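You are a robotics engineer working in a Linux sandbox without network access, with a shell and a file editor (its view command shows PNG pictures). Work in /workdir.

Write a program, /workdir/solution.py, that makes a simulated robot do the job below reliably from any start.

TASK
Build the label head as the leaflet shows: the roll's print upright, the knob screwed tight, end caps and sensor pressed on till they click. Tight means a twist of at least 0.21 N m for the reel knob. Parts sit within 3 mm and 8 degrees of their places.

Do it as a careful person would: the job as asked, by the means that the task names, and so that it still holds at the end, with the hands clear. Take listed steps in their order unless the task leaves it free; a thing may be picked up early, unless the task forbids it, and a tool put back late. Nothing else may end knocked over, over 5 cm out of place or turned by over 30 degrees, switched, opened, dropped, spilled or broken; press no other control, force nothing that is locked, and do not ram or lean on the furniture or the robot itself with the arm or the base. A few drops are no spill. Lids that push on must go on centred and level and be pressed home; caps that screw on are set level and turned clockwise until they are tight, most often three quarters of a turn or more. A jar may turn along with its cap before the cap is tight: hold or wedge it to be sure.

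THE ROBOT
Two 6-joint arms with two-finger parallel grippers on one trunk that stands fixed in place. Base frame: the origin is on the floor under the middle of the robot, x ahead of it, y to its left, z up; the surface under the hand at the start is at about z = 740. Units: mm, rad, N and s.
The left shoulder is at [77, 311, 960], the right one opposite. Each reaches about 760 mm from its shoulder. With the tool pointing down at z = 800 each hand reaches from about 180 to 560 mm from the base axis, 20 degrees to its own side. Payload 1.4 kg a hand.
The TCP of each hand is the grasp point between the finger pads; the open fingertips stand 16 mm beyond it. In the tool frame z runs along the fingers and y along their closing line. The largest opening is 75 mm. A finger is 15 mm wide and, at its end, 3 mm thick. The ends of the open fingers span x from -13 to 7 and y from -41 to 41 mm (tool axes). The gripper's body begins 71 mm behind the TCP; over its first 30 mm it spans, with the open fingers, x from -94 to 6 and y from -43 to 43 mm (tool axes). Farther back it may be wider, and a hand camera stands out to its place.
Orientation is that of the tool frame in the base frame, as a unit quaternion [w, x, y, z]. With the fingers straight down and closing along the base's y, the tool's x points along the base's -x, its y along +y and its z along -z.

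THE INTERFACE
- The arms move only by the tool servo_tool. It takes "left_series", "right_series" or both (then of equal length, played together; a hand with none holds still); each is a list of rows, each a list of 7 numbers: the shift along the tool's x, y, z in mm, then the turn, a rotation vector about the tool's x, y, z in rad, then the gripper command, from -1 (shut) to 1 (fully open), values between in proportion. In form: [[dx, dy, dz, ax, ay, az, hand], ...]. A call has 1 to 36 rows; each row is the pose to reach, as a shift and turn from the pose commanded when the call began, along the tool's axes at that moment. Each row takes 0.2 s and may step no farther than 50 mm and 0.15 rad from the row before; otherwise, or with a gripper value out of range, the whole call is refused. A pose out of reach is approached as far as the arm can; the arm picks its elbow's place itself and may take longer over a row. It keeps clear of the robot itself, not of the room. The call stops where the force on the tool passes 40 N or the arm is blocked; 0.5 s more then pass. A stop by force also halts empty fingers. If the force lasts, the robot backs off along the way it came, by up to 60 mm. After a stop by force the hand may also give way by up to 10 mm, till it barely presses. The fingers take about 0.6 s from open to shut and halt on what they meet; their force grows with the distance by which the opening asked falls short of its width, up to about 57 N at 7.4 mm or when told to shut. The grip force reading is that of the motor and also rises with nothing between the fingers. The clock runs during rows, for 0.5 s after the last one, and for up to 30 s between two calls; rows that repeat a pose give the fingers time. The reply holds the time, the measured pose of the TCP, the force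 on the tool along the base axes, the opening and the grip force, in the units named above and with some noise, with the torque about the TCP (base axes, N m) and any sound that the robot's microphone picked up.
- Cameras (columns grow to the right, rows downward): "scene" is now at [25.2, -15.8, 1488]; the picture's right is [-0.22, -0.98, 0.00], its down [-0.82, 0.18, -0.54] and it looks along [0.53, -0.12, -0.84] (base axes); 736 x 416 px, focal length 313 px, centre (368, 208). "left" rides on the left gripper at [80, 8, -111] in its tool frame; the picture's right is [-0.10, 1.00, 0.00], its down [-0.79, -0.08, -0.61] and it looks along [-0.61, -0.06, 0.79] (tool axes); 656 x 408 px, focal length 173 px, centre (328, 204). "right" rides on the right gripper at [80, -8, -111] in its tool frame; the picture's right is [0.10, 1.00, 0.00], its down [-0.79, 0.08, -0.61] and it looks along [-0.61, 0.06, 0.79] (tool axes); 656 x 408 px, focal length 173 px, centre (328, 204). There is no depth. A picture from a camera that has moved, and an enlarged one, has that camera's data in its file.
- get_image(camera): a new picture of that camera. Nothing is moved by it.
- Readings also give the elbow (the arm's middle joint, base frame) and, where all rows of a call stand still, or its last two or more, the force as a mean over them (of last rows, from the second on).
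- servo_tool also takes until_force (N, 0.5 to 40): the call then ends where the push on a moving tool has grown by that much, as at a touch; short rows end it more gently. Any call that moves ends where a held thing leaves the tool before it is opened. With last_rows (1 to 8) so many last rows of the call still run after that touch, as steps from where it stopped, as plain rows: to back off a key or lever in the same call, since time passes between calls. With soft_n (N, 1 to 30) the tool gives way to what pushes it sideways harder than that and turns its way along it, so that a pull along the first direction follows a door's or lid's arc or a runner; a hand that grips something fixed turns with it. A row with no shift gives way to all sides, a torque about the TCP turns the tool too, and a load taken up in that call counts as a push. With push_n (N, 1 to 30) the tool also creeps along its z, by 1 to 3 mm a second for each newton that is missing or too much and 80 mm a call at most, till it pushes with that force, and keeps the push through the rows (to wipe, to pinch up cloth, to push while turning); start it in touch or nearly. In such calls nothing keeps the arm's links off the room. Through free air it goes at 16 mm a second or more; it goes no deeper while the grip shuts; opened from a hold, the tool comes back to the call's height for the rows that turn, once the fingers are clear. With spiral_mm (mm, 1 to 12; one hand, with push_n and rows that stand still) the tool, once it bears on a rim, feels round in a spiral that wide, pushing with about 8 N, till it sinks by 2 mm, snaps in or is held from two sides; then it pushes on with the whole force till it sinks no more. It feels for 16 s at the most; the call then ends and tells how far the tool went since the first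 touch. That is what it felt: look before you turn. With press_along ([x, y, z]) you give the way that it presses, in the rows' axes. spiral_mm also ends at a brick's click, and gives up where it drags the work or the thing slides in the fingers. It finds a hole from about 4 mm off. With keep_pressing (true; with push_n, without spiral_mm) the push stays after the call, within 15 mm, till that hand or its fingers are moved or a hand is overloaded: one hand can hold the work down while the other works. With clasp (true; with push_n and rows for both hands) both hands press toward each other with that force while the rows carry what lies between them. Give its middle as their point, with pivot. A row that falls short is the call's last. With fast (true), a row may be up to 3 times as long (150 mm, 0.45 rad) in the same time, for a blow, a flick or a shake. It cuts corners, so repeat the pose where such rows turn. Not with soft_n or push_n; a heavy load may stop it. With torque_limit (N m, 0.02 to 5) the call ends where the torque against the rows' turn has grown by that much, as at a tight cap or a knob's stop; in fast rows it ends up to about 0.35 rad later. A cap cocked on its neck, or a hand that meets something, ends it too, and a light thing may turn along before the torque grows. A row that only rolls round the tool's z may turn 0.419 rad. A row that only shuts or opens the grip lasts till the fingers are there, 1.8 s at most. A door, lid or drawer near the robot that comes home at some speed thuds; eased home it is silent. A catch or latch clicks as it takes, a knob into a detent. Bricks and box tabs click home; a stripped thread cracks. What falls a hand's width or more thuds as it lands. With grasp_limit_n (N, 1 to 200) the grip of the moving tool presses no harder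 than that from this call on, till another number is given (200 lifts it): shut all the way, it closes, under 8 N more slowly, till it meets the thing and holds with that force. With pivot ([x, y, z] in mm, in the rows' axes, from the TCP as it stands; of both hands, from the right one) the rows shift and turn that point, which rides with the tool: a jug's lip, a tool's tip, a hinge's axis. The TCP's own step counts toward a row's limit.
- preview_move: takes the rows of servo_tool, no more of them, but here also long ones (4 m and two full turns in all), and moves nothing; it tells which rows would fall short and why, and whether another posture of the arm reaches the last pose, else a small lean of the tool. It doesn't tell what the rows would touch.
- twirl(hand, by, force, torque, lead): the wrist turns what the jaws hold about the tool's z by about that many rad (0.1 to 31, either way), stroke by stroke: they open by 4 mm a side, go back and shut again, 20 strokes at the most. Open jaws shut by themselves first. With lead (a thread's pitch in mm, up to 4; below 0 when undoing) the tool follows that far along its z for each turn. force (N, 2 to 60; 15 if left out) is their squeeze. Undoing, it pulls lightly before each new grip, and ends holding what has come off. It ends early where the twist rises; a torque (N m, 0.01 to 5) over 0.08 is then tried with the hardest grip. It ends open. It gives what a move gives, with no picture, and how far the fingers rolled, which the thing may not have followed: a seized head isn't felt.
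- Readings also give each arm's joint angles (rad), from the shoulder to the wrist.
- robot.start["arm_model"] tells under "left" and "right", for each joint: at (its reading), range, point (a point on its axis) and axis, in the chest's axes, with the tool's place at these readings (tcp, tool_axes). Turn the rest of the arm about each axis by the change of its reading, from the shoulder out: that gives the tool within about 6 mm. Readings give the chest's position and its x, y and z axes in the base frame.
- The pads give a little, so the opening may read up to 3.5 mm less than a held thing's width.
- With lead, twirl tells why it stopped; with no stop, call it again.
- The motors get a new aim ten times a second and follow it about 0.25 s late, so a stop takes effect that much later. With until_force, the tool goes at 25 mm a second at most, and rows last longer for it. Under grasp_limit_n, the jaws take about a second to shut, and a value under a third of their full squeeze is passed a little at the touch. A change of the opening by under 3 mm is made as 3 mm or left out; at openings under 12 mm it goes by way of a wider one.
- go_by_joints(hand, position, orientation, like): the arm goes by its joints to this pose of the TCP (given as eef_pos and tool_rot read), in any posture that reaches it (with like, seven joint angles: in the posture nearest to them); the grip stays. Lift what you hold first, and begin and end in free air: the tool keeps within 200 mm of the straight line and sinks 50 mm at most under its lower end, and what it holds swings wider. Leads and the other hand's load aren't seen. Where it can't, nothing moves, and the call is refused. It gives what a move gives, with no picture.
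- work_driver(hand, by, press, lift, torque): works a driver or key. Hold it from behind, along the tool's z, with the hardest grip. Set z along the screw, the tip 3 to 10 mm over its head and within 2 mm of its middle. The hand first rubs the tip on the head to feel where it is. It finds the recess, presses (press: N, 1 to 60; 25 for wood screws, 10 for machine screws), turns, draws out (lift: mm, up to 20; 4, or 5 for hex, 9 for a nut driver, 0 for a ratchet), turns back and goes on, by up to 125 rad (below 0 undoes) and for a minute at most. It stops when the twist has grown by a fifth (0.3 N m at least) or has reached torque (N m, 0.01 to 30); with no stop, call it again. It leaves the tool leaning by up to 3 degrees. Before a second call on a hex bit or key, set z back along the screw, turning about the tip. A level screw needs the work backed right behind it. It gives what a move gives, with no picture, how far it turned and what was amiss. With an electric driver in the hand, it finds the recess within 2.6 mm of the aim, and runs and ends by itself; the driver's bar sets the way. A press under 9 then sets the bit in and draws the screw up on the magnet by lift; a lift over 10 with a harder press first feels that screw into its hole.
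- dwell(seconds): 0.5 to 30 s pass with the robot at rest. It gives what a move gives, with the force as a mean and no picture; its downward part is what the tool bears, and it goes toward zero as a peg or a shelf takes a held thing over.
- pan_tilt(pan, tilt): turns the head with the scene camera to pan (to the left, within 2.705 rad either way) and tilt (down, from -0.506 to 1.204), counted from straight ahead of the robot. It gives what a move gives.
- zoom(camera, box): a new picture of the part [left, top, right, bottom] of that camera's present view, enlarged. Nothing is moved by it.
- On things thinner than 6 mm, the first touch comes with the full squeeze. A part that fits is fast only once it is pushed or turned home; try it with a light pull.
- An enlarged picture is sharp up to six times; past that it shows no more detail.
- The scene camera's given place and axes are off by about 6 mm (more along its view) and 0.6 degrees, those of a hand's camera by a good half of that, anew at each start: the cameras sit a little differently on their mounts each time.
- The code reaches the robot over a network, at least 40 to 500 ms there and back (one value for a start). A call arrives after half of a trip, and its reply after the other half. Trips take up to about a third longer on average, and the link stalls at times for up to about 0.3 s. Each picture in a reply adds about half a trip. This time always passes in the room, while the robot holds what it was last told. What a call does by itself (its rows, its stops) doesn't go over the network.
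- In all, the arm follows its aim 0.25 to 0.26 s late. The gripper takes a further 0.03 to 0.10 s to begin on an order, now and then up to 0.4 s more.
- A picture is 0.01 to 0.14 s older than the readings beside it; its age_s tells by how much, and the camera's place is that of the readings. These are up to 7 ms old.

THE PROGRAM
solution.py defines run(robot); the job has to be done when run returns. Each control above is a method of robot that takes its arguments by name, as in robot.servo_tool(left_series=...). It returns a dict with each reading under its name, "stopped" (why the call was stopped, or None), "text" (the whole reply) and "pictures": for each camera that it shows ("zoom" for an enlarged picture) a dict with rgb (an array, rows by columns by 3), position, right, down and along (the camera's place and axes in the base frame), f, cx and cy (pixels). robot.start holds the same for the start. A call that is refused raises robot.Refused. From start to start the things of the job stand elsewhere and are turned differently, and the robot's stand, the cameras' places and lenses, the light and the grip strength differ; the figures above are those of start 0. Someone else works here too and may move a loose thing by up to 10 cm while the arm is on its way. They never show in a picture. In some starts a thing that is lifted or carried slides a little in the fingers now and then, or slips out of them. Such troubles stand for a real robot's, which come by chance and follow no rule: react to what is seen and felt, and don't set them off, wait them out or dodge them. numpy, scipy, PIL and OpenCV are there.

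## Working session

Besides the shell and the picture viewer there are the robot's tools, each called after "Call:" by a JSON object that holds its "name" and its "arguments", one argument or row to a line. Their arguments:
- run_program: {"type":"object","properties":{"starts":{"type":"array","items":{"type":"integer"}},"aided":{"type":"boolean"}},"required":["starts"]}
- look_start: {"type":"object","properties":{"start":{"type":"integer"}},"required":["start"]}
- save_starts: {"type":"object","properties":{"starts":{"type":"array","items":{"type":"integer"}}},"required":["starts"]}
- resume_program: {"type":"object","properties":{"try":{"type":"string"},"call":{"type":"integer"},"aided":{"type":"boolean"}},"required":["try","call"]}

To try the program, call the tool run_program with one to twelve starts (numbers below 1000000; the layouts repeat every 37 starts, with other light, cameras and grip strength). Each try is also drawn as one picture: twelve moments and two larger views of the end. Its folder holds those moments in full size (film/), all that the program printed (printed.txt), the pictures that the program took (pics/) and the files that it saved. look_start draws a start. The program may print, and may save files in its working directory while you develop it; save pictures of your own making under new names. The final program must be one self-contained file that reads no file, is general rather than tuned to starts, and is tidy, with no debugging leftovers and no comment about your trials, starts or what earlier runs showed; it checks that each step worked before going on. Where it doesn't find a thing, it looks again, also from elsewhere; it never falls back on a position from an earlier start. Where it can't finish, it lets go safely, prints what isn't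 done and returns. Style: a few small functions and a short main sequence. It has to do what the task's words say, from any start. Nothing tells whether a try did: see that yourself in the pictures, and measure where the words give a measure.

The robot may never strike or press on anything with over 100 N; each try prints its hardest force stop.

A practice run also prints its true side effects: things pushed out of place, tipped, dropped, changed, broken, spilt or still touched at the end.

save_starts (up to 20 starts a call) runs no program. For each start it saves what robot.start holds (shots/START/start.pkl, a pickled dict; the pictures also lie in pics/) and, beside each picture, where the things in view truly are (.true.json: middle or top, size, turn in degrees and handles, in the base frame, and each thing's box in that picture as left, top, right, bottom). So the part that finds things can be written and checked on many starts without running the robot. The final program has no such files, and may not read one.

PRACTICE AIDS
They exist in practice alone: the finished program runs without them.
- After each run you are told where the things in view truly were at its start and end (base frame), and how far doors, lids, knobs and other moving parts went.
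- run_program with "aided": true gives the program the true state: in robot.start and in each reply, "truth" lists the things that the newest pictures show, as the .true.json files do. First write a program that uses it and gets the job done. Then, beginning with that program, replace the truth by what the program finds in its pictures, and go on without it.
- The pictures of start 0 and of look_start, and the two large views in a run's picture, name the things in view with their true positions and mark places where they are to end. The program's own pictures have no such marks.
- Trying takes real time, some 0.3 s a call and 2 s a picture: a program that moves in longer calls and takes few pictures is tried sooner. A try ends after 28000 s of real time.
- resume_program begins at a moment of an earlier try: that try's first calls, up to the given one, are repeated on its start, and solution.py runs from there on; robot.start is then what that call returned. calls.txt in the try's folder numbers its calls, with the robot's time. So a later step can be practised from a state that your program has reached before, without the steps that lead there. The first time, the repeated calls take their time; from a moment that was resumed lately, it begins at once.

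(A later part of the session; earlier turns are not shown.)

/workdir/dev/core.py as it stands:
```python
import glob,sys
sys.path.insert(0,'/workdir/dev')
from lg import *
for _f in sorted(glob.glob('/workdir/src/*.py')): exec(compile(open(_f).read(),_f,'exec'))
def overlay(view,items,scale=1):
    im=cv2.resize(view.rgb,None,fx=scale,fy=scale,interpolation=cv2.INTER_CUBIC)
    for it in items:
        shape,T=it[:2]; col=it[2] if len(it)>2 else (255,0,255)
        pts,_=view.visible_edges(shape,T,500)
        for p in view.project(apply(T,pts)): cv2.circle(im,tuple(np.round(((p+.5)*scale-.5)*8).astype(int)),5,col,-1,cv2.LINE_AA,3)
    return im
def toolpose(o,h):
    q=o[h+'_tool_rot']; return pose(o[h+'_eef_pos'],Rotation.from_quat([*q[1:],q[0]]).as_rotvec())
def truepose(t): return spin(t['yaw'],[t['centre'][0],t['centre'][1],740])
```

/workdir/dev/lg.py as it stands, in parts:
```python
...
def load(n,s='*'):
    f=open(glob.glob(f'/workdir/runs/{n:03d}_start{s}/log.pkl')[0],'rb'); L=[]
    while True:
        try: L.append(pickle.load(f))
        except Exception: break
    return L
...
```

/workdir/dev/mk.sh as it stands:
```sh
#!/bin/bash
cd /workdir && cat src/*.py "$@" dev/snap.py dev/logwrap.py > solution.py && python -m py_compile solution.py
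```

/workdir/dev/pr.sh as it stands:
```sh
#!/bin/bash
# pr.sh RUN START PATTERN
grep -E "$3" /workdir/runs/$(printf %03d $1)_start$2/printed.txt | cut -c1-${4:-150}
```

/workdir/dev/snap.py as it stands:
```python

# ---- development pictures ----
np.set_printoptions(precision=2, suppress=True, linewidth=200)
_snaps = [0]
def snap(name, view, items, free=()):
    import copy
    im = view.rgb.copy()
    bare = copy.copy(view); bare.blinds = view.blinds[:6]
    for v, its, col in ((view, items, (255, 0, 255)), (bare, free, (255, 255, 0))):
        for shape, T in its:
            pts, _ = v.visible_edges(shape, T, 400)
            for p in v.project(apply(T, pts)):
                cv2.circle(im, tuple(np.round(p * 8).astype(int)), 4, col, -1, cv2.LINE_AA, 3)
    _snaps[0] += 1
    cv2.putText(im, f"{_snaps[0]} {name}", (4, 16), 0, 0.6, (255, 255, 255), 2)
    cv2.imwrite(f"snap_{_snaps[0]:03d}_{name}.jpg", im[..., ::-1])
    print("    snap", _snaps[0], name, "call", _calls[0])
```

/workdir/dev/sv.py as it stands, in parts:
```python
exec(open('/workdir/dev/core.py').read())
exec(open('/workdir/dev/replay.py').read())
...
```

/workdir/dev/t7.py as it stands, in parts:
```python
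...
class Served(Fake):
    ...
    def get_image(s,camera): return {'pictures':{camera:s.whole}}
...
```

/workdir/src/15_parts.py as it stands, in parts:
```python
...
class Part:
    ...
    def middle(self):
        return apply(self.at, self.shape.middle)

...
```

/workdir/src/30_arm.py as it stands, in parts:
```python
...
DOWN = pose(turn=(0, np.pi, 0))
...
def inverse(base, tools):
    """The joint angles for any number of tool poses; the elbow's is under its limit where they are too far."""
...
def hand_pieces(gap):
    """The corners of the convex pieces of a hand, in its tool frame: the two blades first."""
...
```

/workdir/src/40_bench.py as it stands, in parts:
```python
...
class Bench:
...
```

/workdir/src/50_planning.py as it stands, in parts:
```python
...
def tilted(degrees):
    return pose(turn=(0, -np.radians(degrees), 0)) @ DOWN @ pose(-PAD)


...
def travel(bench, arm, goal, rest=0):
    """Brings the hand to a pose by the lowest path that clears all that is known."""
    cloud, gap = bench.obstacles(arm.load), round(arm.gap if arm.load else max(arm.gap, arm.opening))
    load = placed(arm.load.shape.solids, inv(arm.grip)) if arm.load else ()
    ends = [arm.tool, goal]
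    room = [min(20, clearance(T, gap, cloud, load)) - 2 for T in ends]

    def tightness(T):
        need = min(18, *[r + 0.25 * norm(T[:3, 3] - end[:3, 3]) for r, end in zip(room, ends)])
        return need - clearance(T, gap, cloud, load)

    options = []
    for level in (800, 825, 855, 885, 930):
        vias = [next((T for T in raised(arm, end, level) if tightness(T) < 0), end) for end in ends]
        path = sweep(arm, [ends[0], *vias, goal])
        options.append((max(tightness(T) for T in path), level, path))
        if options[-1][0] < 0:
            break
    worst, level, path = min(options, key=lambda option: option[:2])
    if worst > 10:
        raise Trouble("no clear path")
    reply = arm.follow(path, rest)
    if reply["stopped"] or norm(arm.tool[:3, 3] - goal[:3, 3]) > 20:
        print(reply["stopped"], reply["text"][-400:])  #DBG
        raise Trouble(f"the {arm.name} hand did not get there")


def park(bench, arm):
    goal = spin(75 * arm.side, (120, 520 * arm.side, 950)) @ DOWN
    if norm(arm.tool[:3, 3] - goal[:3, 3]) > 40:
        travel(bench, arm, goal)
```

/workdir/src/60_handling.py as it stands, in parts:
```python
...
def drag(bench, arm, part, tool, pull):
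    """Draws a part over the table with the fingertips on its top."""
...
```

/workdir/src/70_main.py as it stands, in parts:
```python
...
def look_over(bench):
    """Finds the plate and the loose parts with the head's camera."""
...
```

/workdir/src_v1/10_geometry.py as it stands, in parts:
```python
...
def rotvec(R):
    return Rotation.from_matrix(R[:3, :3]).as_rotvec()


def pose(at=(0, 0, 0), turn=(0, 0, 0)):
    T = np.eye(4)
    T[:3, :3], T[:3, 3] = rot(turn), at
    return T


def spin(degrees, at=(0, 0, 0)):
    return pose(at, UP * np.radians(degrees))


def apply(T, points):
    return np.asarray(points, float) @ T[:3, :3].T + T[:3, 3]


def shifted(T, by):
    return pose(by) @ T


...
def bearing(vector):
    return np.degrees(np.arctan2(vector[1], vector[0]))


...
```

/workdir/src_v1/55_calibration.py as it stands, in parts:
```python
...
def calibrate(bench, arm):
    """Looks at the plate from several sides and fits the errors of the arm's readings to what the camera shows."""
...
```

Call:
{"name": "run_program", "arguments": {
  "starts": [6,10,13,19],
  "aided": true
}}

```text
start 6: the program ran to its end; ended at 1137 s after 631 calls; force stops 0; side effects: none; picture: runs/020_start6/film.png
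truly, at the start (base frame, mm): label head plate middle [514.0, 68.0, 786.0], turned -88.0 degrees; reel hub middle [488.0, 382.0, 762.0], turned -32.0 degrees; narrow label roll middle [425.0, 494.0, 760.0], turned -151.0 degrees; reel disc middle [380.0, 86.0, 747.0], turned 90.0 degrees; guide roller middle [394.0, 348.0, 761.0], turned -97.0 degrees; guide roller middle [394.0, 272.0, 761.0], turned -114.0 degrees; drive roller middle [626.0, -316.0, 761.0], turned 42.0 degrees; card core middle [604.0, -116.0, 761.0], turned 137.0 degrees; peel block middle [455.0, -121.0, 761.0], turned -53.0 degrees; reel knob middle [578.0, 315.0, 748.0], turned -115.0 degrees; end cap middle [542.0, -229.0, 747.0], turned 30.0 degrees; end cap middle [590.0, -246.0, 747.0], turned 141.0 degrees; gap sensor middle [719.0, -221.0, 749.0], turned -22.0 degrees
truly, at the end (base frame, mm): label head plate middle [514.0, 69.0, 786.0], turned -88.0 degrees; reel hub middle [530.0, 159.0, 781.0], turned -136.0 degrees; narrow label roll middle [530.0, 158.0, 782.0], turned 114.0 degrees; reel disc middle [531.0, 160.0, 811.0], turned -83.0 degrees; guide roller middle [468.0, 96.0, 780.0], turned 175.0 degrees; guide roller middle [553.0, 82.0, 780.0], turned 132.0 degrees; drive roller middle [540.0, 25.0, 780.0], turned 92.0 degrees; card core middle [554.0, -36.0, 780.0], turned 157.0 degrees; peel block middle [472.0, -32.0, 777.0], turned 93.0 degrees; reel knob middle [530.0, 160.0, 827.0], turned -144.0 degrees; end cap middle [553.0, 82.0, 808.0], turned 56.0 degrees; end cap middle [468.0, 97.0, 808.0], turned -132.0 degrees; gap sensor middle [724.0, -223.0, 749.0], turned -20.0 degrees
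.82
    snap 133 loose call 609
  dragged [ -6.47  -2.62 -16.8 ] [1.9 0.  0.9]
  find plate [518.6  77.3 740. ] 0.97
  seek gap sensor [ 719. -212.  760.] 0.82 [ 736. -192.  749.] 0.0
  plan drag gap sensor right [-50.   0.   0.] [[-0.66, -0.13, 0.74], [-0.08, 0.99, 0.09], [-0.74, 0.0, -0.67]] 670
    settle [-0.48  1.57  1.88] [-0.28  0.27 -0.01] [ 0.3 -0.1 -0.1]
    settle [0.01 1.17 2.31] [-0.27  0.01 -0.02] [-0.3  0.2 -0.6]
    settle [-0.71  0.46 -1.15] [0.24 0.04 0.01] [0.3 0.3 0.5]
  loose gap sensor [ 4.6 -1.1 -1. ] 0.8
    snap 134 loose call 621
    settle [-2.55 -0.18 -2.02] [0.38 0.45 0.08] [-1.1  0.9 -0.2]
    settle [0.3  0.45 0.12] [ 0.21 -0.06 -0.1 ] [-1.   0.2  0.6]
  loose gap sensor [-0.  -0.2  0.2] 0.89
    snap 135 loose call 624
  dragged [ -5.44  -2.57 -16.56] [1.7 0.3 0.6]
  find plate [518.5  77.3 740.1] 0.96
  seek gap sensor [ 719. -212.  760.] 0.82 [ 737. -192.  749.] 0.0
Stopped: the gap sensor could not be fitted. Not fitted: gap sensor.
cpu 89.063102016
.........................................................................................................................................................................................................................................................................................................................................................................................................................................................................................................................................................................................................................................................................................................................................................................................................................................................................................................................................................................................................................................................................................................................................................................................................................................................................................................................................................................................................................................................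...................................................................................................

start 10: the program ran to its end; ended at 91 s after 48 calls; force stops 0; side effects: none; picture: runs/020_start10/film.png
truly, at the start (base frame, mm): label head plate middle [579.0, -122.0, 786.0], turned 1.0 degrees; reel hub middle [543.0, 151.0, 762.0], turned -61.0 degrees; narrow label roll middle [451.0, 309.0, 760.0], turned 47.0 degrees; reel disc middle [374.0, 70.0, 747.0], turned -60.0 degrees; guide roller middle [447.0, 380.0, 761.0], turned 125.0 degrees; guide roller middle [662.0, 65.0, 761.0], turned -168.0 degrees; drive roller middle [381.0, -303.0, 761.0], turned 55.0 degrees; card core middle [403.0, -234.0, 761.0], turned -13.0 degrees; peel block middle [470.0, -387.0, 761.0], turned -156.0 degrees; reel knob middle [639.0, 195.0, 748.0], turned 150.0 degrees; end cap middle [471.0, -2.0, 747.0], turned 91.0 degrees; gap sensor middle [526.0, -262.0, 749.0], turned -34.0 degrees
truly, at the end (base frame, mm): label head plate middle [579.0, -122.0, 786.0], turned 1.0 degrees; reel hub middle [543.0, 151.0, 762.0], turned -61.0 degrees; narrow label roll middle [451.0, 309.0, 760.0], turned 47.0 degrees; reel disc middle [374.0, 70.0, 747.0], turned -60.0 degrees; guide roller middle [447.0, 380.0, 761.0], turned 125.0 degrees; guide roller middle [662.0, 65.0, 761.0], turned -168.0 degrees; drive roller middle [381.0, -303.0, 761.0], turned 55.0 degrees; card core middle [403.0, -234.0, 761.0], turned -13.0 degrees; peel block middle [470.0, -387.0, 761.0], turned -156.0 degrees; reel knob middle [639.0, 195.0, 748.0], turned 150.0 degrees; end cap middle [471.0, -2.0, 747.0], turned 91.0 degrees; end cap middle [796.0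, -286.0, 747.0], turned -154.0 degrees; gap sensor middle [526.0, -262.0, 749.0], turned -34.0 degrees
  cal right [462. -48. 877.] 0.83 [-2.4  2.3  2.3]
  cal right [ 488. -149.  877.] 0.9 [ 1.3 -2.   0.3]
  cal right [ 560. -124.  877.] 0.86 [ 2.3 -0.2 -0.4]
  cal right [ 531. -244.  877.] 0.89 [-0.7 -0.  -1. ]
  cal right [ 553. -178.  876.] 0.86 [0.5 2.8 1.2]
  errors [ 0.7  0.1  0.5  2.5 -0.7  1. ] [11.4 -0.4 -0.3] [ 0.  -0.1 -0.2] [ 2.5  0.4 10.9] 1.09
None : [0.3, -0.9, 0.8]
right_torque: [0.0, 0.01, 0.01]
right_finger_gap: 74.9
right_finger_force: 0.1
right_joint angles: [-1.353, -0.012, 0.0, 1.861, 1.236, 1.583, -0.026]
right_elbow: [64.0, -315.8, 1224.1]
right joints allow a turn about the tool's z of: [2.094, -2.094]
chest position: [-0.1, -0.0, 959.9]
chest axes: [[1.0, 0.0, 0.0], [0.0, 1.0, 0.0], [0.0, 0.0, 1.0]]
head pan, tilt: [0.002, 0.998]
Stopped: the right hand did not get there. Not fitted: reel hub, label roll, reel disc, reel knob, back guide roller, front guide roller, back end cap, front end cap, card core, drive roller, peel block, gap sensor.
cpu 10.649313881
.................................................................................................................................................................................................................................................................................................................................................................................................................................................................................................................................................................................................................................................................................................................................................................................................................................................................................................................................................................................................................................................................................................................................................................................................................................................................................................................................................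...........................................................................................................................................................................................................

start 13: the program ran to its end; ended at 1011 s after 571 calls; force stops 0; side effects: none; picture: runs/020_start13/film.png
truly, at the start (base frame, mm): label head plate middle [484.0, -117.0, 786.0], turned -90.0 degrees; reel hub middle [447.0, 146.0, 762.0], turned 102.0 degrees; narrow label roll middle [638.0, 84.0, 760.0], turned -38.0 degrees; reel disc middle [336.0, -31.0, 747.0], turned 43.0 degrees; guide roller middle [434.0, 49.0, 761.0], turned 93.0 degrees; guide roller middle [560.0, 85.0, 761.0], turned 102.0 degrees; drive roller middle [333.0, -134.0, 761.0], turned -68.0 degrees; card core middle [466.0, -384.0, 761.0], turned -13.0 degrees; peel block middle [678.0, -131.0, 761.0], turned -78.0 degrees; reel knob middle [639.0, 178.0, 748.0], turned 63.0 degrees; end cap middle [683.0, -60.0, 747.0], turned 106.0 degrees; end cap middle [540.0, -293.0, 747.0], turned -95.0 degrees; gap sensor middle [479.0, -453.0, 749.0], turned 10.0 degrees
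truly, at the end (base frame, mm): label head plate middle [484.0, -118.0, 786.0], turned -90.0 degrees; reel hub middle [504.0, -28.0, 781.0], turned 18.0 degrees; narrow label roll middle [504.0, -28.0, 782.0], turned -88.0 degrees; reel disc middle [505.0, -27.0, 811.0], turned -159.0 degrees; guide roller middle [439.0, -87.0, 780.0], turned -17.0 degrees; guide roller middle [525.0, -107.0, 780.0], turned -53.0 degrees; drive roller middle [509.0, -163.0, 780.0], turned -90.0 degrees; card core middle [519.0, -223.0, 780.0], turned -92.0 degrees; peel block middle [438.0, -217.0, 777.0], turned -90.0 degrees; reel knob middle [505.0, -28.0, 827.0], turned -28.0 degrees; end cap middle [439.0, -87.0, 808.0], turned 3.0 degrees; end cap middle [524.0, -106.0, 808.0], turned -82.0 degrees; gap sensor middle [439.0, -147.0, 780.0], turned 90.0 degrees
0.78 -0.72] [0.06 0.12 0.2 ] [-0.8  0.  -0.4]
    settle [-0.41  0.13 -1.02] [-0.05  0.01  0.24] [-0.3  0.  -1.2]
  bear 4.0 3.0 [0.71 0.24 3.02] [ 0.02  0.41 -0.14] [ 0.1 -0.4  3.6] False
  bear -1.0 0 [-0.66  0.63  4.4 ] [ 0.02  0.21 -0.31] [-0.4 -1.2  1.4] False
  bear 1.4 3.0 [0.52 0.38 2.23] [ 0.38 -0.2  -0.38] [-0.5 -0.6  4.6] False
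  bear 2.2 6 [0.49 0.94 1.35] [ 0.27 -0.14 -0.53] [ 0.  -0.4  6. ] False
  bear 1.4 9 [ 0.33  1.99 -0.16] [ 0.38  0.01 -0.47] [-1.9  0.8 10.2] False
  bear -0.2 12 [ 0.62  3.09 -1.08] [ 0.88 -0.55 -0.61] [-1.6 -0.2 11.1] False
  bear -1.1 15 [ 0.68  3.6  -1.98] [ 0.89 -0.45 -0.65] [-1.1 -2.7 14.7] False
    HEARD snap
  bear -2.0 18 [ 1.58  4.63 -3.99] [ 0.48 -0.8  -0.63] [-2.6  1.  18.6] True
  bear -4.0 0.0 [0.38 0.39 1.22] [-0.5  -0.32  0.17] [-5.3  5.   2. ] True
  plate [0.43 0.4  3.57] [-0.12  0.34  0.38] 0.8
    snap 123 wide call 570
  seated gap sensor [-0.11  0.02  0.92] [-0.12  0.04 -0.34] 0.8
    snap 124 seated call 570
cpu 48.836543095
............................................................................................................................................................................................................................................................................................................................................................................................................................................................................................................................................................................................................................................................................................................................................................................................................................................................................................................................................................................................................................................................................................................................................................................................................................................................................................................................................................................................................................................................................................................................................................

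start 19: the program ran to its end; ended at 1181 s after 567 calls; force stops 0; side effects: none; picture: runs/020_start19/film.png
truly, at the start (base frame, mm): label head plate middle [480.0, -150.0, 786.0], turned -90.0 degrees; reel hub middle [704.0, 180.0, 762.0], turned -33.0 degrees; narrow label roll middle [386.0, 41.0, 760.0], turned 80.0 degrees; reel disc middle [556.0, 72.0, 747.0], turned 20.0 degrees; guide roller middle [548.0, 169.0, 761.0], turned -25.0 degrees; guide roller middle [478.0, 22.0, 761.0], turned 101.0 degrees; drive roller middle [495.0, -353.0, 761.0], turned 157.0 degrees; card core middle [343.0, -268.0, 761.0], turned -131.0 degrees; peel block middle [341.0, -412.0, 761.0], turned 49.0 degrees; reel knob middle [348.0, -96.0, 748.0], turned 158.0 degrees; end cap middle [442.0, -347.0, 747.0], turned 18.0 degrees; gap sensor middle [541.0, -613.0, 749.0], turned -41.0 degrees
truly, at the end (base frame, mm): label head plate middle [480.0, -150.0, 786.0], turned -90.0 degrees; reel hub middle [500.0, -61.0, 781.0], turned -107.0 degrees; narrow label roll middle [500.0, -61.0, 782.0], turned 25.0 degrees; reel disc middle [499.0, -61.0, 811.0], turned -35.0 degrees; guide roller middle [435.0, -120.0, 780.0], turned 23.0 degrees; guide roller middle [520.0, -138.0, 780.0], turned -36.0 degrees; drive roller middle [505.0, -195.0, 780.0], turned -90.0 degrees; card core middle [516.0, -256.0, 780.0], turned 150.0 degrees; peel block middle [435.0, -250.0, 777.0], turned 91.0 degrees; reel knob middle [500.0, -60.0, 827.0], turned -18.0 degrees; end cap middle [520.0, -138.0, 808.0], turned 48.0 degrees; end cap middle [435.0, -120.0, 808.0], turned 164.0 degrees; gap sensor middle [435.0, -180.0, 780.0], turned 89.0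 degrees
[ 0.73  1.06 -0.18] [-0.01 -0.18  0.02] [ 0.2 -0.3  0. ]
    settle [ 0.73  0.77 -0.18] [-0.01 -0.19  0.02] [-0.6 -0.3  0. ]
  bear 4.0 3.0 [0.11 0.43 2.62] [0.24 0.06 0.17] [0.4 0.8 1.6] False
  bear -0.4 3.0 [1.   0.63 2.03] [ 0.43 -0.1  -0.14] [ 0.1 -0.4  3.8] False
  bear 2.0 6 [1.43 0.87 1.72] [ 0.33 -0.02  0.02] [-0.4  0.9  5.7] False
  bear 1.7 9 [0.56 0.97 1.44] [ 0.51 -0.02 -0.13] [ 0.2 -0.3  8.4] False
  bear 1.4 12 [0.4  1.15 0.92] [ 0.27 -0.1  -0.15] [ 0.2  0.4 11.8] False
  bear 0.9 15 [-0.04  1.3   0.44] [ 0.51 -0.18 -0.13] [-1.4  0.5 14.7] False
  bear 0.4 18 [-0.14  1.19 -0.14] [ 0.51 -0.02 -0.13] [ 0.4 -0.1 17.2] False
    HEARD snap
  bear -0.1 21 [ 0.25  1.3  -1.25] [ 0.51 -0.18 -0.13] [ 1.3  1.6 19.9] True
  bear -1.2 0.0 [ 0.31 -0.14  1.5 ] [ 0.11 -0.1  -0.17] [-0.6 -0.4  1.4] True
  plate [ 0.02  0.35 -0.12] [0.04 0.16 0.04] 0.92
    snap 136 wide call 566
  seated gap sensor [0.15 0.21 0.99] [ 0.54  0.06 -0.55] 0.79
    snap 137 seated call 566
cpu 55.381347852
................................................................................................................................................................................................................................................................................................................................................................................................................................................................................................................................................................................................................................................................................................................................................................................................................................................................................................................................................................................................................................................................................................................................................................................................................................................................................................................................................................................................................................................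............................................................................................................
```

```bash
cd /workdir; for s in 6 13 19; do echo == $s; dev/pr.sh 020 $s 'plan|drag|The |Stopped|STOPPED|seated' 170 | head -48; done; echo; dev/pr.sh 020 10 'cal |errors|STOPPED|seek' 150
```

```text
== 6
== 13
== 19
grep: /workdir/runs/016_start13/printed.txt: No such file or directory
grep: /workdir/runs/016_start19/printed.txt: No such file or directory
grep: /workdir/runs/016_start10/printed.txt: No such file or directory
```

```bash
cd /workdir; tail -5 runs/020_start10/calls.txt | cut -c1-200; cat > /tmp/l.py <<'E'
exec(open('/workdir/dev/core.py').read())
L=load(20,10)
for k in range(len(L)-4,len(L)):
    n,kw,o,_=L[k]; print(k,n,{a:len(b) if hasattr(b,'__len__') else b for a,b in kw.items()},o['t'],o['stopped'],o['right_eef_pos'],o['right_joint angles'],o['text'][:200].replace('\n','|'))
E
python /tmp/l.py
```

```text
44 79.4 s servo_tool
45 79.7 s get_image
46 83.1 s servo_tool
47 83.4 s get_image
48 90.6 s servo_toolTraceback (most recent call last):
  File "/tmp/l.py", line 4, in <module>
    n,kw,o,_=L[k]; print(k,n,{a:len(b) if hasattr(b,'__len__') else b for a,b in kw.items()},o['t'],o['stopped'],o['right_eef_pos'],o['right_joint angles'],o['text'][:200].replace('\n','|'))
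                                                                                             ~^^^^^
KeyError: 't'
```

```bash
cd /workdir; cat dev/pr.sh; for s in 6 13 19; do echo == $s; dev/pr.sh 20 $s 'plan|drag|The |Stopped|STOPPED' 150 | head -30; done; echo; dev/pr.sh 20 10 'cal |errors|STOPPED' 150; cat > /tmp/l.py <<'E'
exec(open('/workdir/dev/core.py').read())
L=load(20,10)
for k in range(len(L)-4,len(L)):
    n,kw,o,_=L[k]; print(k,n,{a:len(b) if hasattr(b,'__len__') else b for a,b in kw.items()},o['stopped'],o.get('right_eef_pos'),o.get('right_joint angles'),o['text'][:150].replace('\n','|'))
E
python /tmp/l.py
```

```text
#!/bin/bash
# pr.sh RUN START PATTERN
grep -E "$3" /workdir/runs/$(printf %03d $1)_start$2/printed.txt | cut -c1-${4:-150}
== 6
  plan reel hub left tilt 0 0 h 24 cost 0.0 0.0 from [493. 390. 740.] to [536. 167. 759.]
  plan label roll left tilt 0 0 h 20 cost 0.0 0.0 from [430. 502. 740.] to [537. 167. 762.]
  plan reel disc left tilt 0 0 h 10 cost 0.0 0.0 from [385.  94. 740.] to [537. 167. 803.]
  plan reel knob left tilt 6 6 h 9 cost 9.0 0.0 from [583. 323. 740.] to [536. 168. 818.]
    STOPPED stopped in row 9 (left hand): the torque grew by the amount asked; the commanded pose is now the measured one ints allow a turn about the 
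  plan back guide roller left tilt 18 18 h 18 cost 4.4 0.0 from [400. 280. 740.] to [558.  91. 759.]
  plan front guide roller left tilt 0 0 h 18 cost 0.0 0.0 from [400. 356. 740.] to [474. 104. 759.]
  plan back end cap right tilt 36 36 h 9 cost 17.2 0.0 from [ 547. -221.  740.] to [559.  91. 801.]
  plan front end cap right tilt 24 24 h 8 cost 8.6 0.0 from [ 596. -238.  740.] to [473. 107. 801.]
  plan card core right tilt 24 24 h 20 cost 8.4 0.0 from [ 610. -108.  739.] to [560. -27. 759.]
  plan drive roller right tilt 30 30 h 18 cost 13.3 0.0 from [ 633. -308.  739.] to [546.  35. 759.]
  plan peel block right tilt 6 6 h 18 cost 0.6 0.0 from [ 462. -112.  740.] to [480. -24. 756.]
  plan drag gap sensor right [-50.   0.   0.] [[-0.66, -0.13, 0.74], [-0.09, 0.99, 0.1], [-0.74, 0.0, -0.67]] 667
  dragged [ -8.81  -3.16 -16.55] [ 2.  -0.1  0.4]
  plan drag gap sensor right [-50.   0.   0.] [[-0.66, -0.13, 0.74], [-0.09, 0.99, 0.1], [-0.74, 0.0, -0.67]] 667
  dragged [ -5.93  -2.15 -16.19] [ 2.6 -0.4  0.4]
  plan drag gap sensor right [-50.   0.   0.] [[-0.66, -0.13, 0.74], [-0.09, 0.99, 0.1], [-0.74, 0.0, -0.67]] 667
  dragged [ -5.95  -1.98 -16.99] [ 1.1 -0.3  1.5]
  plan drag gap sensor right [-50.   0.   0.] [[-0.66, -0.13, 0.74], [-0.09, 0.99, 0.1], [-0.74, 0.0, -0.67]] 668
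  dragged [ -6.87  -3.48 -17.32] [-0.8 -0.3  1.2]
  plan drag gap sensor right [-50.   0.   0.] [[-0.66, -0.13, 0.74], [-0.09, 0.99, 0.1], [-0.74, 0.0, -0.67]] 668
  dragged [ -6.1   -2.35 -16.95] [ 1.3 -1.1  1.1]
  plan drag gap sensor right [-50.   0.   0.] [[-0.66, -0.13, 0.74], [-0.09, 0.99, 0.1], [-0.74, 0.0, -0.67]] 668
  dragged [ -4.94  -1.6  -17.02] [ 2.1  0.3 -0.3]
  plan drag gap sensor right [-50.   0.   0.] [[-0.66, -0.13, 0.74], [-0.09, 0.99, 0.1], [-0.74, 0.0, -0.67]] 668
  dragged [ -6.83  -1.62 -17.48] [ 1.   0.  -0.2]
  plan drag gap sensor right [-50.   0.   0.] [[-0.66, -0.13, 0.74], [-0.09, 0.99, 0.1], [-0.74, 0.0, -0.67]] 669
  dragged [ -7.5   -1.44 -16.6 ] [2.3 0.7 1.2]
  plan drag gap sensor right [-50.   0.   0.] [[-0.66, -0.13, 0.74], [-0.09, 0.99, 0.1], [-0.74, 0.0, -0.67]] 668
  dragged [ -7.79  -3.01 -17.16] [1.4 0.9 0.3]
== 13
  plan reel hub left tilt 24 24 h 24 cost 7.2 0.0 from [443. 131. 740.] to [499. -43. 759.]
  plan label roll left tilt 36 36 h 20 cost 15.4 0.0 from [633.  67. 740.] to [500. -43. 762.]
  plan reel disc right tilt -12 -12 h 11 cost 3.7 0.0 from [331. -45. 740.] to [498. -45. 803.]
  plan reel knob left tilt 30 30 h 9 cost 30.6 0.0 from [634. 160. 740.] to [500. -42. 818.]
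    STOPPED stopped in row 17 (left hand): the torque grew by the amount asked; the commanded pose is now the measured one s allow a turn about the to
    STOPPED stopped in row 3 (left hand): the torque grew by the amount asked; the commanded pose is now the measured one ft joints allow a turn about
  plan back guide roller left tilt 18 18 h 18 cost 3.4 15.9 from [556.  69. 740.] to [336.  80. 740.]
  plan back guide roller right tilt 6 6 h 18 cost 1.9 0.0 from [341.  78. 740.] to [ 519. -121.  759.]
  plan front guide roller right tilt 12 12 h 18 cost 2.1 0.0 from [430.  34. 740.] to [ 435. -104.  759.]
  plan back end cap right tilt 0 0 h 8 cost 0.7 0.0 from [ 534. -308.  740.] to [ 520. -122.  801.]
  plan drag front end cap right [-47.  17.   0.] [[0.05, -0.86, 0.51], [-0.88, 0.21, 0.43], [-0.47, -0.47, -0.74]] 8
  dragged [3.18 1.29 1.57] [2.1 1.6 2.2]
  plan front end cap right tilt 42 42 h 9 cost 21.8 0.0 from [631. -62. 740.] to [ 434. -102.  801.]
  plan card core right tilt 0 0 h 20 cost 0.0 0.0 from [ 460. -399.  740.] to [ 514. -239.  759.]
  plan drive roller right tilt 0 0 h 18 cost 0.9 0.0 from [ 328. -149.  740.] to [ 504. -180.  759.]
  plan peel block right tilt 42 42 h 32 cost 37.1 0.0 from [ 672. -147.  740.] to [ 433. -232.  756.]
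  plan gap sensor right tilt 0 0 h 24 cost 0.1 43.4 from [ 469. -445.  748.] to [324.   8. 749.]
  plan gap sensor left tilt -39 51 h 22 cost 29.4 0.0 from [328.   8. 749.] to [ 433. -162.  756.]
== 19
  plan reel hub left tilt 42 42 h 24 cost 21.3 0.0 from [700. 186. 740.] to [497. -54. 759.]
  plan label roll right tilt 0 0 h 20 cost 0.6 0.0 from [383.  46. 740.] to [497. -56. 762.]
  plan reel disc left tilt 24 24 h 12 cost 8.6 0.0 from [553.  78. 740.] to [499. -55. 803.]
  plan reel knob right tilt 6 6 h 9 cost 9.7 0.0 from [347. -91. 740.] to [497. -54. 818.]
The reel knob: it is no longer where it was; trying again.
  plan reel knob right tilt 6 6 h 9 cost 9.7 0.0 from [ 316. -168.  740.] to [497. -54. 818.]
    STOPPED stopped in row 3 (right hand): the torque grew by the amount asked; the commanded pose is now the measured one  allow a turn about the too
  plan back guide roller right tilt 12 12 h 18 cost 2.5 0.0 from [475.  27. 740.] to [ 519. -131.  759.]
  plan front guide roller left tilt 24 24 h 18 cost 6.9 0.0 from [544. 174. 740.] to [ 434. -117.  759.]
  plan back end cap right tilt 6 6 h 8 cost 4.6 0.0 from [ 442. -342.  740.] to [ 518. -133.  801.]
  plan front end cap right tilt 0 0 h 8 cost 0.0 0.0 from [ 535. -440.  741.] to [ 434. -115.  801.]
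  plan card core right tilt 0 0 h 20 cost 0.0 0.0 from [ 342. -264.  740.] to [ 514. -250.  759.]
  plan drive roller right tilt 0 0 h 18 cost 0.7 0.0 from [ 495. -348.  740.] to [ 503. -192.  759.]
  plan peel block right tilt 0 0 h 18 cost 0.0 0.0 from [ 341. -407.  740.] to [ 433. -244.  756.]
  plan drag gap sensor right [-38.  32.   0.] [[-0.77, 0.54, 0.34], [0.49, 0.84, -0.22], [-0.41, 0.0, -0.91]] 1
  dragged [ 5.16 -7.71  2.22] [ 1.1 -0.9  1.3]
  plan drag gap sensor right [-25.  43.   0.] [[-0.8, 0.54, 0.26], [0.51, 0.84, -0.17], [-0.31, 0.0, -0.95]] 0
  dragged [ 6.69 -8.81  2.04] [ 0.1 -1.6  3.6]
  plan gap sensor right tilt -39 51 h 22 cost 29.7 0.0 from [ 502. -534.  749.] to [ 433. -175.  756.]
The gap sensor: it does not go on; trying again.
  plan gap sensor right tilt 12 12 h 22 cost 2.1 0.0 from [343.  38. 741.] to [ 433. -175.  756.]

  cal left [484. -41. 907.] 0.82 [-2.2 -1.1 -4.3]
  cal left [543. -38. 894.] 0.85 [0.8 2.  6.4]
  cal left [576.  18. 884.] 0.92 [ 1.7  1.4 -0.4]
  cal left [504. -57. 877.] 0.79 [ 1.6 -1.2 -1.5]
  cal left [493. -49. 877.] 0.81 [ 0.2 -1.  -1.9]
  cal left [ 445. -144.  884.] 0.88 [-4.4  4.3  1.9]
  cal left [ 495. -111.  894.] 0.85 [-2.   1.2  1.4]
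  errors [ 0.3 -1.1  1.5 -1.7  0.5  0.3] [-6.1  1.1 -0.4] [ 0.1 -0.2 -0.1] [-1.3 -1.4  3.9] 1.56
  cal right [ 464. -158.  907.] 0.87 [ 1.9 -0.7 16.5]
  cal right [516. -96. 876.] 0.91 [ 0.4  6.5 -1.1]
  cal right [462. -48. 877.] 0.83 [-2.4  2.3  2.3]
  cal right [ 488. -149.  877.] 0.9 [ 1.3 -2.   0.3]
  cal right [ 560. -124.  877.] 0.86 [ 2.3 -0.2 -0.4]
  cal right [ 531. -244.  877.] 0.89 [-0.7 -0.  -1. ]
  cal right [ 553. -178.  876.] 0.86 [0.5 2.8 1.2]
  errors [ 0.7  0.1  0.5  2.5 -0.7  1. ] [11.4 -0.4 -0.3] [ 0.  -0.1 -0.2] [ 2.5  0.4 10.9] 1.09
45 get_image {'camera': 5} None None None taken
46 servo_tool {'right_series': 10} None [559.6, -177.7, 873.2] [0.316, 1.112, 0.0, 0.55, 1.403, 1.553, -1.295] t: 83.1|left_eef_pos: [128.9, 519.4, 953.9]|left_tool_rot: [-0.008, -0.605, 0.796, -0.009]|left_contact_force: [0.3, 0.8, 0.6]|left_torque: [0.01, -0.
47 get_image {'camera': 5} None None None taken
48 servo_tool {'right_series': 29} None [108.4, -533.7, 972.1] [-1.353, -0.012, 0.0, 1.861, 1.236, 1.583, -0.026] t: 90.6|left_eef_pos: [128.8, 519.3, 953.9]|left_tool_rot: [-0.008, -0.605, 0.796, -0.009]|left_contact_force: [0.0, 0.3, 0.1]|left_torque: [0.0, -0.0
```

```bash
cd /workdir; sed -i 's/if reply\["stopped"\] or norm(arm.tool\[:3, 3\] - goal\[:3, 3\]) > 20:/print("    travel", (arm.tool - goal)[:3, 3].round(1), round(norm((goal[:3, 3] - arm.base)[:2])), round(norm((ends[0][:3, 3] - arm.base)[:2])), level, round(worst, 1))  #DBG\n    if reply["stopped"] or norm(arm.tool[:3, 3] - goal[:3, 3]) > 40:/' src/50_planning.py
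cat > dev/x_drag.py <<'E'

def run(robot):
    bench = Bench(robot)
    look_over(bench)
    arm = bench.arms[1]
    calibrate(bench, arm)
    part = bench.parts[-1]
    blades = np.concatenate(hand_pieces(0)[:2])
    def where():
        for t in robot.get_image(camera="scene").get("truth", []):
            if t["name"] == "gap sensor": return np.array(t["centre"], float)
    way = -1
    for tilt, roll, gap in [(36,0,0),(36,0,0),(48,0,0),(48,0,0),(54,0,0),(54,0,0),(48,45,0),(48,45,0),(48,90,0),(48,90,0),(60,90,0),(60,90,0),(42,0,14),(42,0,14),(48,-45,0),(48,-45,0)]:
        out = bearing(part.middle - arm.base)
        tool = spin(out) @ tilted(tilt) @ spin(roll)
        corners = apply(tool, blades)
        tip = corners[corners[:, 2] < corners[:, 2].min() + 1].mean(axis=0)
        tool = shifted(tool, np.r_[part.middle[:2], part.corners[:, 2].max()] - tip)
        pull = apply(spin(out), (25 * way, 0, 0)); way = -way
        before = where()
        try:
            drag(bench, arm, part, tool, pull)
        except Trouble as t:
            print("TROUBLE", t)
        park(bench, arm)
        after = where()
        print("RESULT", tilt, roll, pull.round(), None if before is None or after is None else (after - before).round(1))
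        part.at = None
        look_over(bench)
E
dev/mk.sh dev/x_drag.py
```

```text
(no output)
```

Call:
{"name": "run_program", "arguments": {
  "starts": [19],
  "aided": true
}}

```text
start 19: the program ran to its end; ended at 499 s after 286 calls; force stops 0; side effects: none; picture: runs/021_start19/film.png
truly, at the start (base frame, mm): label head plate middle [480.0, -150.0, 786.0], turned -90.0 degrees; reel hub middle [704.0, 180.0, 762.0], turned -33.0 degrees; narrow label roll middle [386.0, 41.0, 760.0], turned 80.0 degrees; reel disc middle [556.0, 72.0, 747.0], turned 20.0 degrees; guide roller middle [548.0, 169.0, 761.0], turned -25.0 degrees; guide roller middle [478.0, 22.0, 761.0], turned 101.0 degrees; drive roller middle [495.0, -353.0, 761.0], turned 157.0 degrees; card core middle [343.0, -268.0, 761.0], turned -131.0 degrees; peel block middle [341.0, -412.0, 761.0], turned 49.0 degrees; reel knob middle [348.0, -96.0, 748.0], turned 158.0 degrees; end cap middle [442.0, -347.0, 747.0], turned 18.0 degrees; gap sensor middle [541.0, -613.0, 749.0], turned -41.0 degrees
truly, at the end (base frame, mm): label head plate middle [480.0, -150.0, 786.0], turned -90.0 degrees; reel hub middle [704.0, 180.0, 762.0], turned -33.0 degrees; narrow label roll middle [386.0, 41.0, 760.0], turned 80.0 degrees; reel disc middle [556.0, 72.0, 747.0], turned 20.0 degrees; guide roller middle [548.0, 169.0, 761.0], turned -25.0 degrees; guide roller middle [478.0, 22.0, 761.0], turned 101.0 degrees; drive roller middle [495.0, -353.0, 761.0], turned 157.0 degrees; card core middle [343.0, -268.0, 761.0], turned -131.0 degrees; peel block middle [341.0, -412.0, 761.0], turned 49.0 degrees; reel knob middle [348.0, -96.0, 748.0], turned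 158.0 degrees; end cap middle [442.0, -347.0, 747.0], turned 18.0 degrees; end cap middle [535.0, -445.0, 747.0], turned -71.0 degrees; gap sensor middle [508.0, -579.0, 749.0], turned -43.0 degrees
0.91] [-0.39  0.37 -0.19] [-0.8  0.6  0. ]
  loose gap sensor [-0.6 -0.6  0.2] 0.86
    snap 30 loose call 263
  dragged [ 4.91 -2.81  1.98] [ 0.2 -0.2  3. ]
    travel [ 0.8 -1.9 -0.3] 228 493 800 -9.2
RESULT 48 -45 [-21.  13.   0.] [0. 0. 0.]
  find plate [ 478.  -144.5  740. ] 0.98
  seek gap sensor [ 505. -569.  760.] 0.81 [ 529. -559.  749.] 0.0
    travel [ 0.9 -3.6  7.3] 523 230 800 -16.4
    settle [ 0.19 -0.18 -0.82] [ 0.05  0.34 -0.06] [ 0.3 -0.4  0.4]
  loose gap sensor [-1.2  0.5  1.5] 0.85
    snap 31 loose call 275
    settle [ 1.11 -0.99  0.69] [ 0.08 -0.32 -0.13] [-0.3  0.   1.2]
    settle [ 0.78 -0.6  -0.08] [ 0.14 -0.06 -0.22] [0.2 0.7 0.9]
  loose gap sensor [-0.4 -0.   0. ] 0.89
    snap 32 loose call 278
  dragged [-2.04  0.27 -1.4 ] [-0.6 -0.2  2.2]
    travel [ 0.1 -1.3 -0.6] 228 544 800 -10.8
RESULT 48 -45 [ 21. -13.   0.] [-4.  2.  0.]
  find plate [ 478.1 -144.5  739.9] 0.97
  seek gap sensor [ 502. -567.  760.] 0.8 [ 526. -557.  749.] -0.0
cpu 41.818558626
.................................................................................................................................................................................................................................................................................................................................................................................................................................................................................................................................................................................................................................................................................................................................................................................................................................................................................................................................................................................................................................................................................................................................................................................................................................................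...........................................................................................................................................................................................................................................................................................................
```

```bash
cd /workdir; dev/pr.sh 21 19 'RESULT|dragged|TROUBLE|Error' 150; dev/pr.sh 21 19 'travel' 150 | head -14
```

```text
  dragged [ 6.98 -5.49  2.35] [ 2.3 -0.6  2.4]
RESULT 36 0 [-21.  13.   0.] [-24.  16.   0.]
  dragged [-1.11  1.11  3.16] [-1.7 -0.1  2.6]
RESULT 36 0 [ 21. -13.   0.] [ 19. -13.   0.]
  dragged [-1.42  3.03 -5.  ] [0.8 0.8 1.3]
RESULT 48 0 [-21.  13.   0.] [0. 0. 0.]
  dragged [-2.22  1.85 -3.17] [-1.2  0.9  2.1]
RESULT 48 0 [ 21. -13.   0.] [-9.  8.  0.]
  dragged [ -6.67   5.26 -10.42] [-1.4 -0.5  0.9]
RESULT 54 0 [-21.  13.   0.] [0. 0. 0.]
  dragged [-1.    0.73 -2.13] [-0.1  0.2  1.6]
RESULT 54 0 [ 21. -13.   0.] [-5.  4.  0.]
  dragged [-5.03  4.95 -8.61] [-0.2 -0.1 -1.3]
RESULT 48 45 [-21.  13.   0.] [0. 0. 0.]
  dragged [-0.75  0.2  -0.5 ] [-0.6 -0.4  2.6]
RESULT 48 45 [ 21. -13.   0.] [ 1. -1.  0.]
  dragged [ 5.73 -2.36  2.49] [ 1.5 -1.3  1.1]
RESULT 48 90 [-21.  13.   0.] [-16.  12.   0.]
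  dragged [-0.58 -1.67  0.26] [-0.5 -0.2  0.8]
RESULT 48 90 [ 21. -13.   0.] [2. 0. 0.]
  dragged [ 4.79 -2.48  2.29] [ 1.2 -0.2  1.5]
RESULT 60 90 [-21.  13.   0.] [-17.  15.   0.]
  dragged [-0.47  0.23  1.94] [-1.3 -0.3  3.6]
RESULT 60 90 [ 21. -13.   0.] [ 21. -12.   0.]
  dragged [ 5.61 -3.56  2.64] [ 0.7 -0.5  3.4]
RESULT 42 0 [-21.  13.   0.] [-23.  16.   0.]
  dragged [-0.26  0.53  2.65] [-0.4  0.4  2.4]
RESULT 42 0 [ 21. -13.   0.] [ 22. -13.   0.]
  dragged [ 4.91 -2.81  1.98] [ 0.2 -0.2  3. ]
RESULT 48 -45 [-21.  13.   0.] [0. 0. 0.]
  dragged [-2.04  0.27 -1.4 ] [-0.6 -0.2  2.2]
RESULT 48 -45 [ 21. -13.   0.] [-4.  2.  0.]
    travel [-0.8  0.7 -0.1] 228 258 800 -67.0
    travel [ 2.1 -0.1 -1.1] 228 285 800 -64.3
    travel [ 0.2 -1.7  1.6] 325 229 800 -63.8
    travel [-0.  -0.7 -0.9] 396 322 800 -33.5
    travel [ 1.4 -0.  -2.6] 374 399 800 -20.4
    travel [-0.5  1.1 -0.4] 350 375 800 -23.1
    travel [-0.4 -1.2  3.2] 427 348 800 -33.5
    travel [ 1.   0.4 -3.1] 374 426 800 -38.5
    travel [ 0.3 -0.4  2.2] 405 375 800 -34.4
    travel [ 3.4 -2.2 -0.5] 228 405 800 -52.6
    travel [-1.8 -2.   4.9] 568 231 800 -18.1
    travel [ 0.5 -2.2  0.8] 228 538 800 -13.9
    travel [-2.4  0.2  4.7] 541 230 800 -18.1
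    travel [ 0.9 -1.4  0.2] 228 563 800 -13.0
```

```bash
cd /workdir; cat > /tmp/l.py <<'E'
exec(open('/workdir/dev/core.py').read())
np.set_printoptions(precision=1,suppress=True,linewidth=200)
def track(L,h):
    base=np.array([60,300.*(1 if h=='left' else -1),960]); r=toolpose(L[0][2],h); cmd=pose(r[:3,3])@DOWN; out=[]
    for k,(n,kw,o,_) in enumerate(L):
        if n=='servo_tool' and h+'_series' in kw:
            row=kw[h+'_series'][-1]; cmd=cmd@pose(row[:3],row[3:6]); r=toolpose(o,h)
            if o['stopped']: cmd=r
            out.append((k,cmd,r,np.degrees(inverse(base,r)-inverse(base,cmd)),len(kw[h+'_series']),np.degrees(inverse(base,r))))
    return out
if __name__=='__main__':
  for run,s in ((20,10),(21,19)):
    for k,cmd,r,dq,n,q in track(load(run,s),'right')[:11]: print(k,n,r[:3,3],(r-cmd)[:3,3],np.degrees(rotvec(r@inv(cmd))),dq)
    print()
E
python /tmp/l.py
```

```text
2 14 [ 122.  -521.1  949.7] [ 1.5 -0.6 -2.2] [ 0.4 -0.2  0.1] [ 0.1  0.6 -0.  -0.2  0.3 -0. ]
34 20 [ 462.5 -160.2  910.1] [-0.8 -2.4  4.3] [ 0.5 -0.2 -0.4] [-0.4 -0.9  0.5  0.1  0.4 -0.1]
36 14 [517.4 -97.2 885.6] [4.3 0.9 1.2] [ 0.5 -1.3  0.3] [-0.1 -0.6  0.9 -1.7  0.1  0.4]
38 9 [462.2 -43.6 889.8] [3.  1.5 4.1] [ 0.7 -0.3 -0.2] [-0.2  0.  -0.9  0.3  0.3 -0.1]
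40 12 [ 485.9 -147.   883. ] [-0.4  1.3 -2.3] [ 0.2  0.2 -0. ] [ 0.1  0.3  0.1 -0.3  0.1 -0.2]
42 6 [ 559.5 -123.3  887.4] [-1.1  1.3  2.6] [ 0.5 -0.4  0.2] [ 0.  -1.   1.4 -1.   0.4 -0. ]
44 12 [ 530.8 -248.1  882.6] [-0.6  0.6 -1.8] [-0.   0.1 -0.2] [ 0.1 -0.   0.4 -0.5 -0.1 -0.3]
46 10 [ 559.6 -177.7  873.2] [ 6.3  1.9 -6.8] [ 1.1 -1.2 -0.3] [-0.2 -0.5  2.4 -3.4  0.7 -0.1]
48 29 [ 108.4 -533.7  972.1] [-0.4  1.2 -2. ] [0.6 0.  0.2] [-0.1  0.3  0.3  0.   0.1  0.3]

2 14 [ 122.1 -520.1  948.9] [ 3.2 -1.4 -2.2] [0.6 0.2 1. ] [ 0.8  1.2 -0.5  0.1 -0.   0.3]
19 19 [ 364.5 -188.5  908.7] [-1.6  0.3  2.3] [ 0.5 -0.1  0.2] [-0.1 -0.7  0.3  0.1  0.5  0.2]
21 14 [ 416.9 -127.4  876.4] [-2.2  1.2  1.2] [ 0.1 -0.4  0.8] [ 0.3 -0.7  0.8 -0.5 -0.1  0.5]
23 9 [359.4 -81.4 874.3] [-1.4  0.8 -1. ] [-0.1  0.5  0.3] [ 0.1  0.2 -0.2  0.3  0.3  0.1]
25 12 [ 388.  -181.1  882.3] [-1.8  2.2 -0.3] [-0.1  0.2  0.2] [ 0.5 -0.  -0.   0.2 -0.2 -0.2]
27 9 [ 460.6 -156.3  880.2] [-2.   0.8  3. ] [ 0.6 -0.4  0.3] [ 0.  -1.2  1.4 -0.7  0.4  0.2]
29 13 [ 437.7 -277.6  877.2] [-0.2  1.7 -2.6] [0.  0.4 0.2] [ 0.3  0.5 -0.1  0.  -0.  -0.1]
31 10 [ 456.5 -208.9  878.3] [-0.7  1.2  1.4] [ 0.6 -0.2  0. ] [-0.  -0.5  0.4 -0.3  0.5  0. ]
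33 29 [ 120.  -535.8  949.8] [ 3.5 -2.1 -2.4] [0.2 0.  0.8] [ 0.7  0.9 -0.3 -0.4  0.   0.1]
35 17 [ 536.6 -618.2  833.6] [0.6 0.9 2.3] [ 0.3 -0.   0.2] [ 0.  -0.1 -0.5  0.7  0.3 -0. ]
36 4 [ 539.6 -618.4  808.5] [ 2.5 -0.1  4.8] [-0.  -0.4  0.3] [ 0.  -0.2 -0.6  0.5  0.3  0.1]
```

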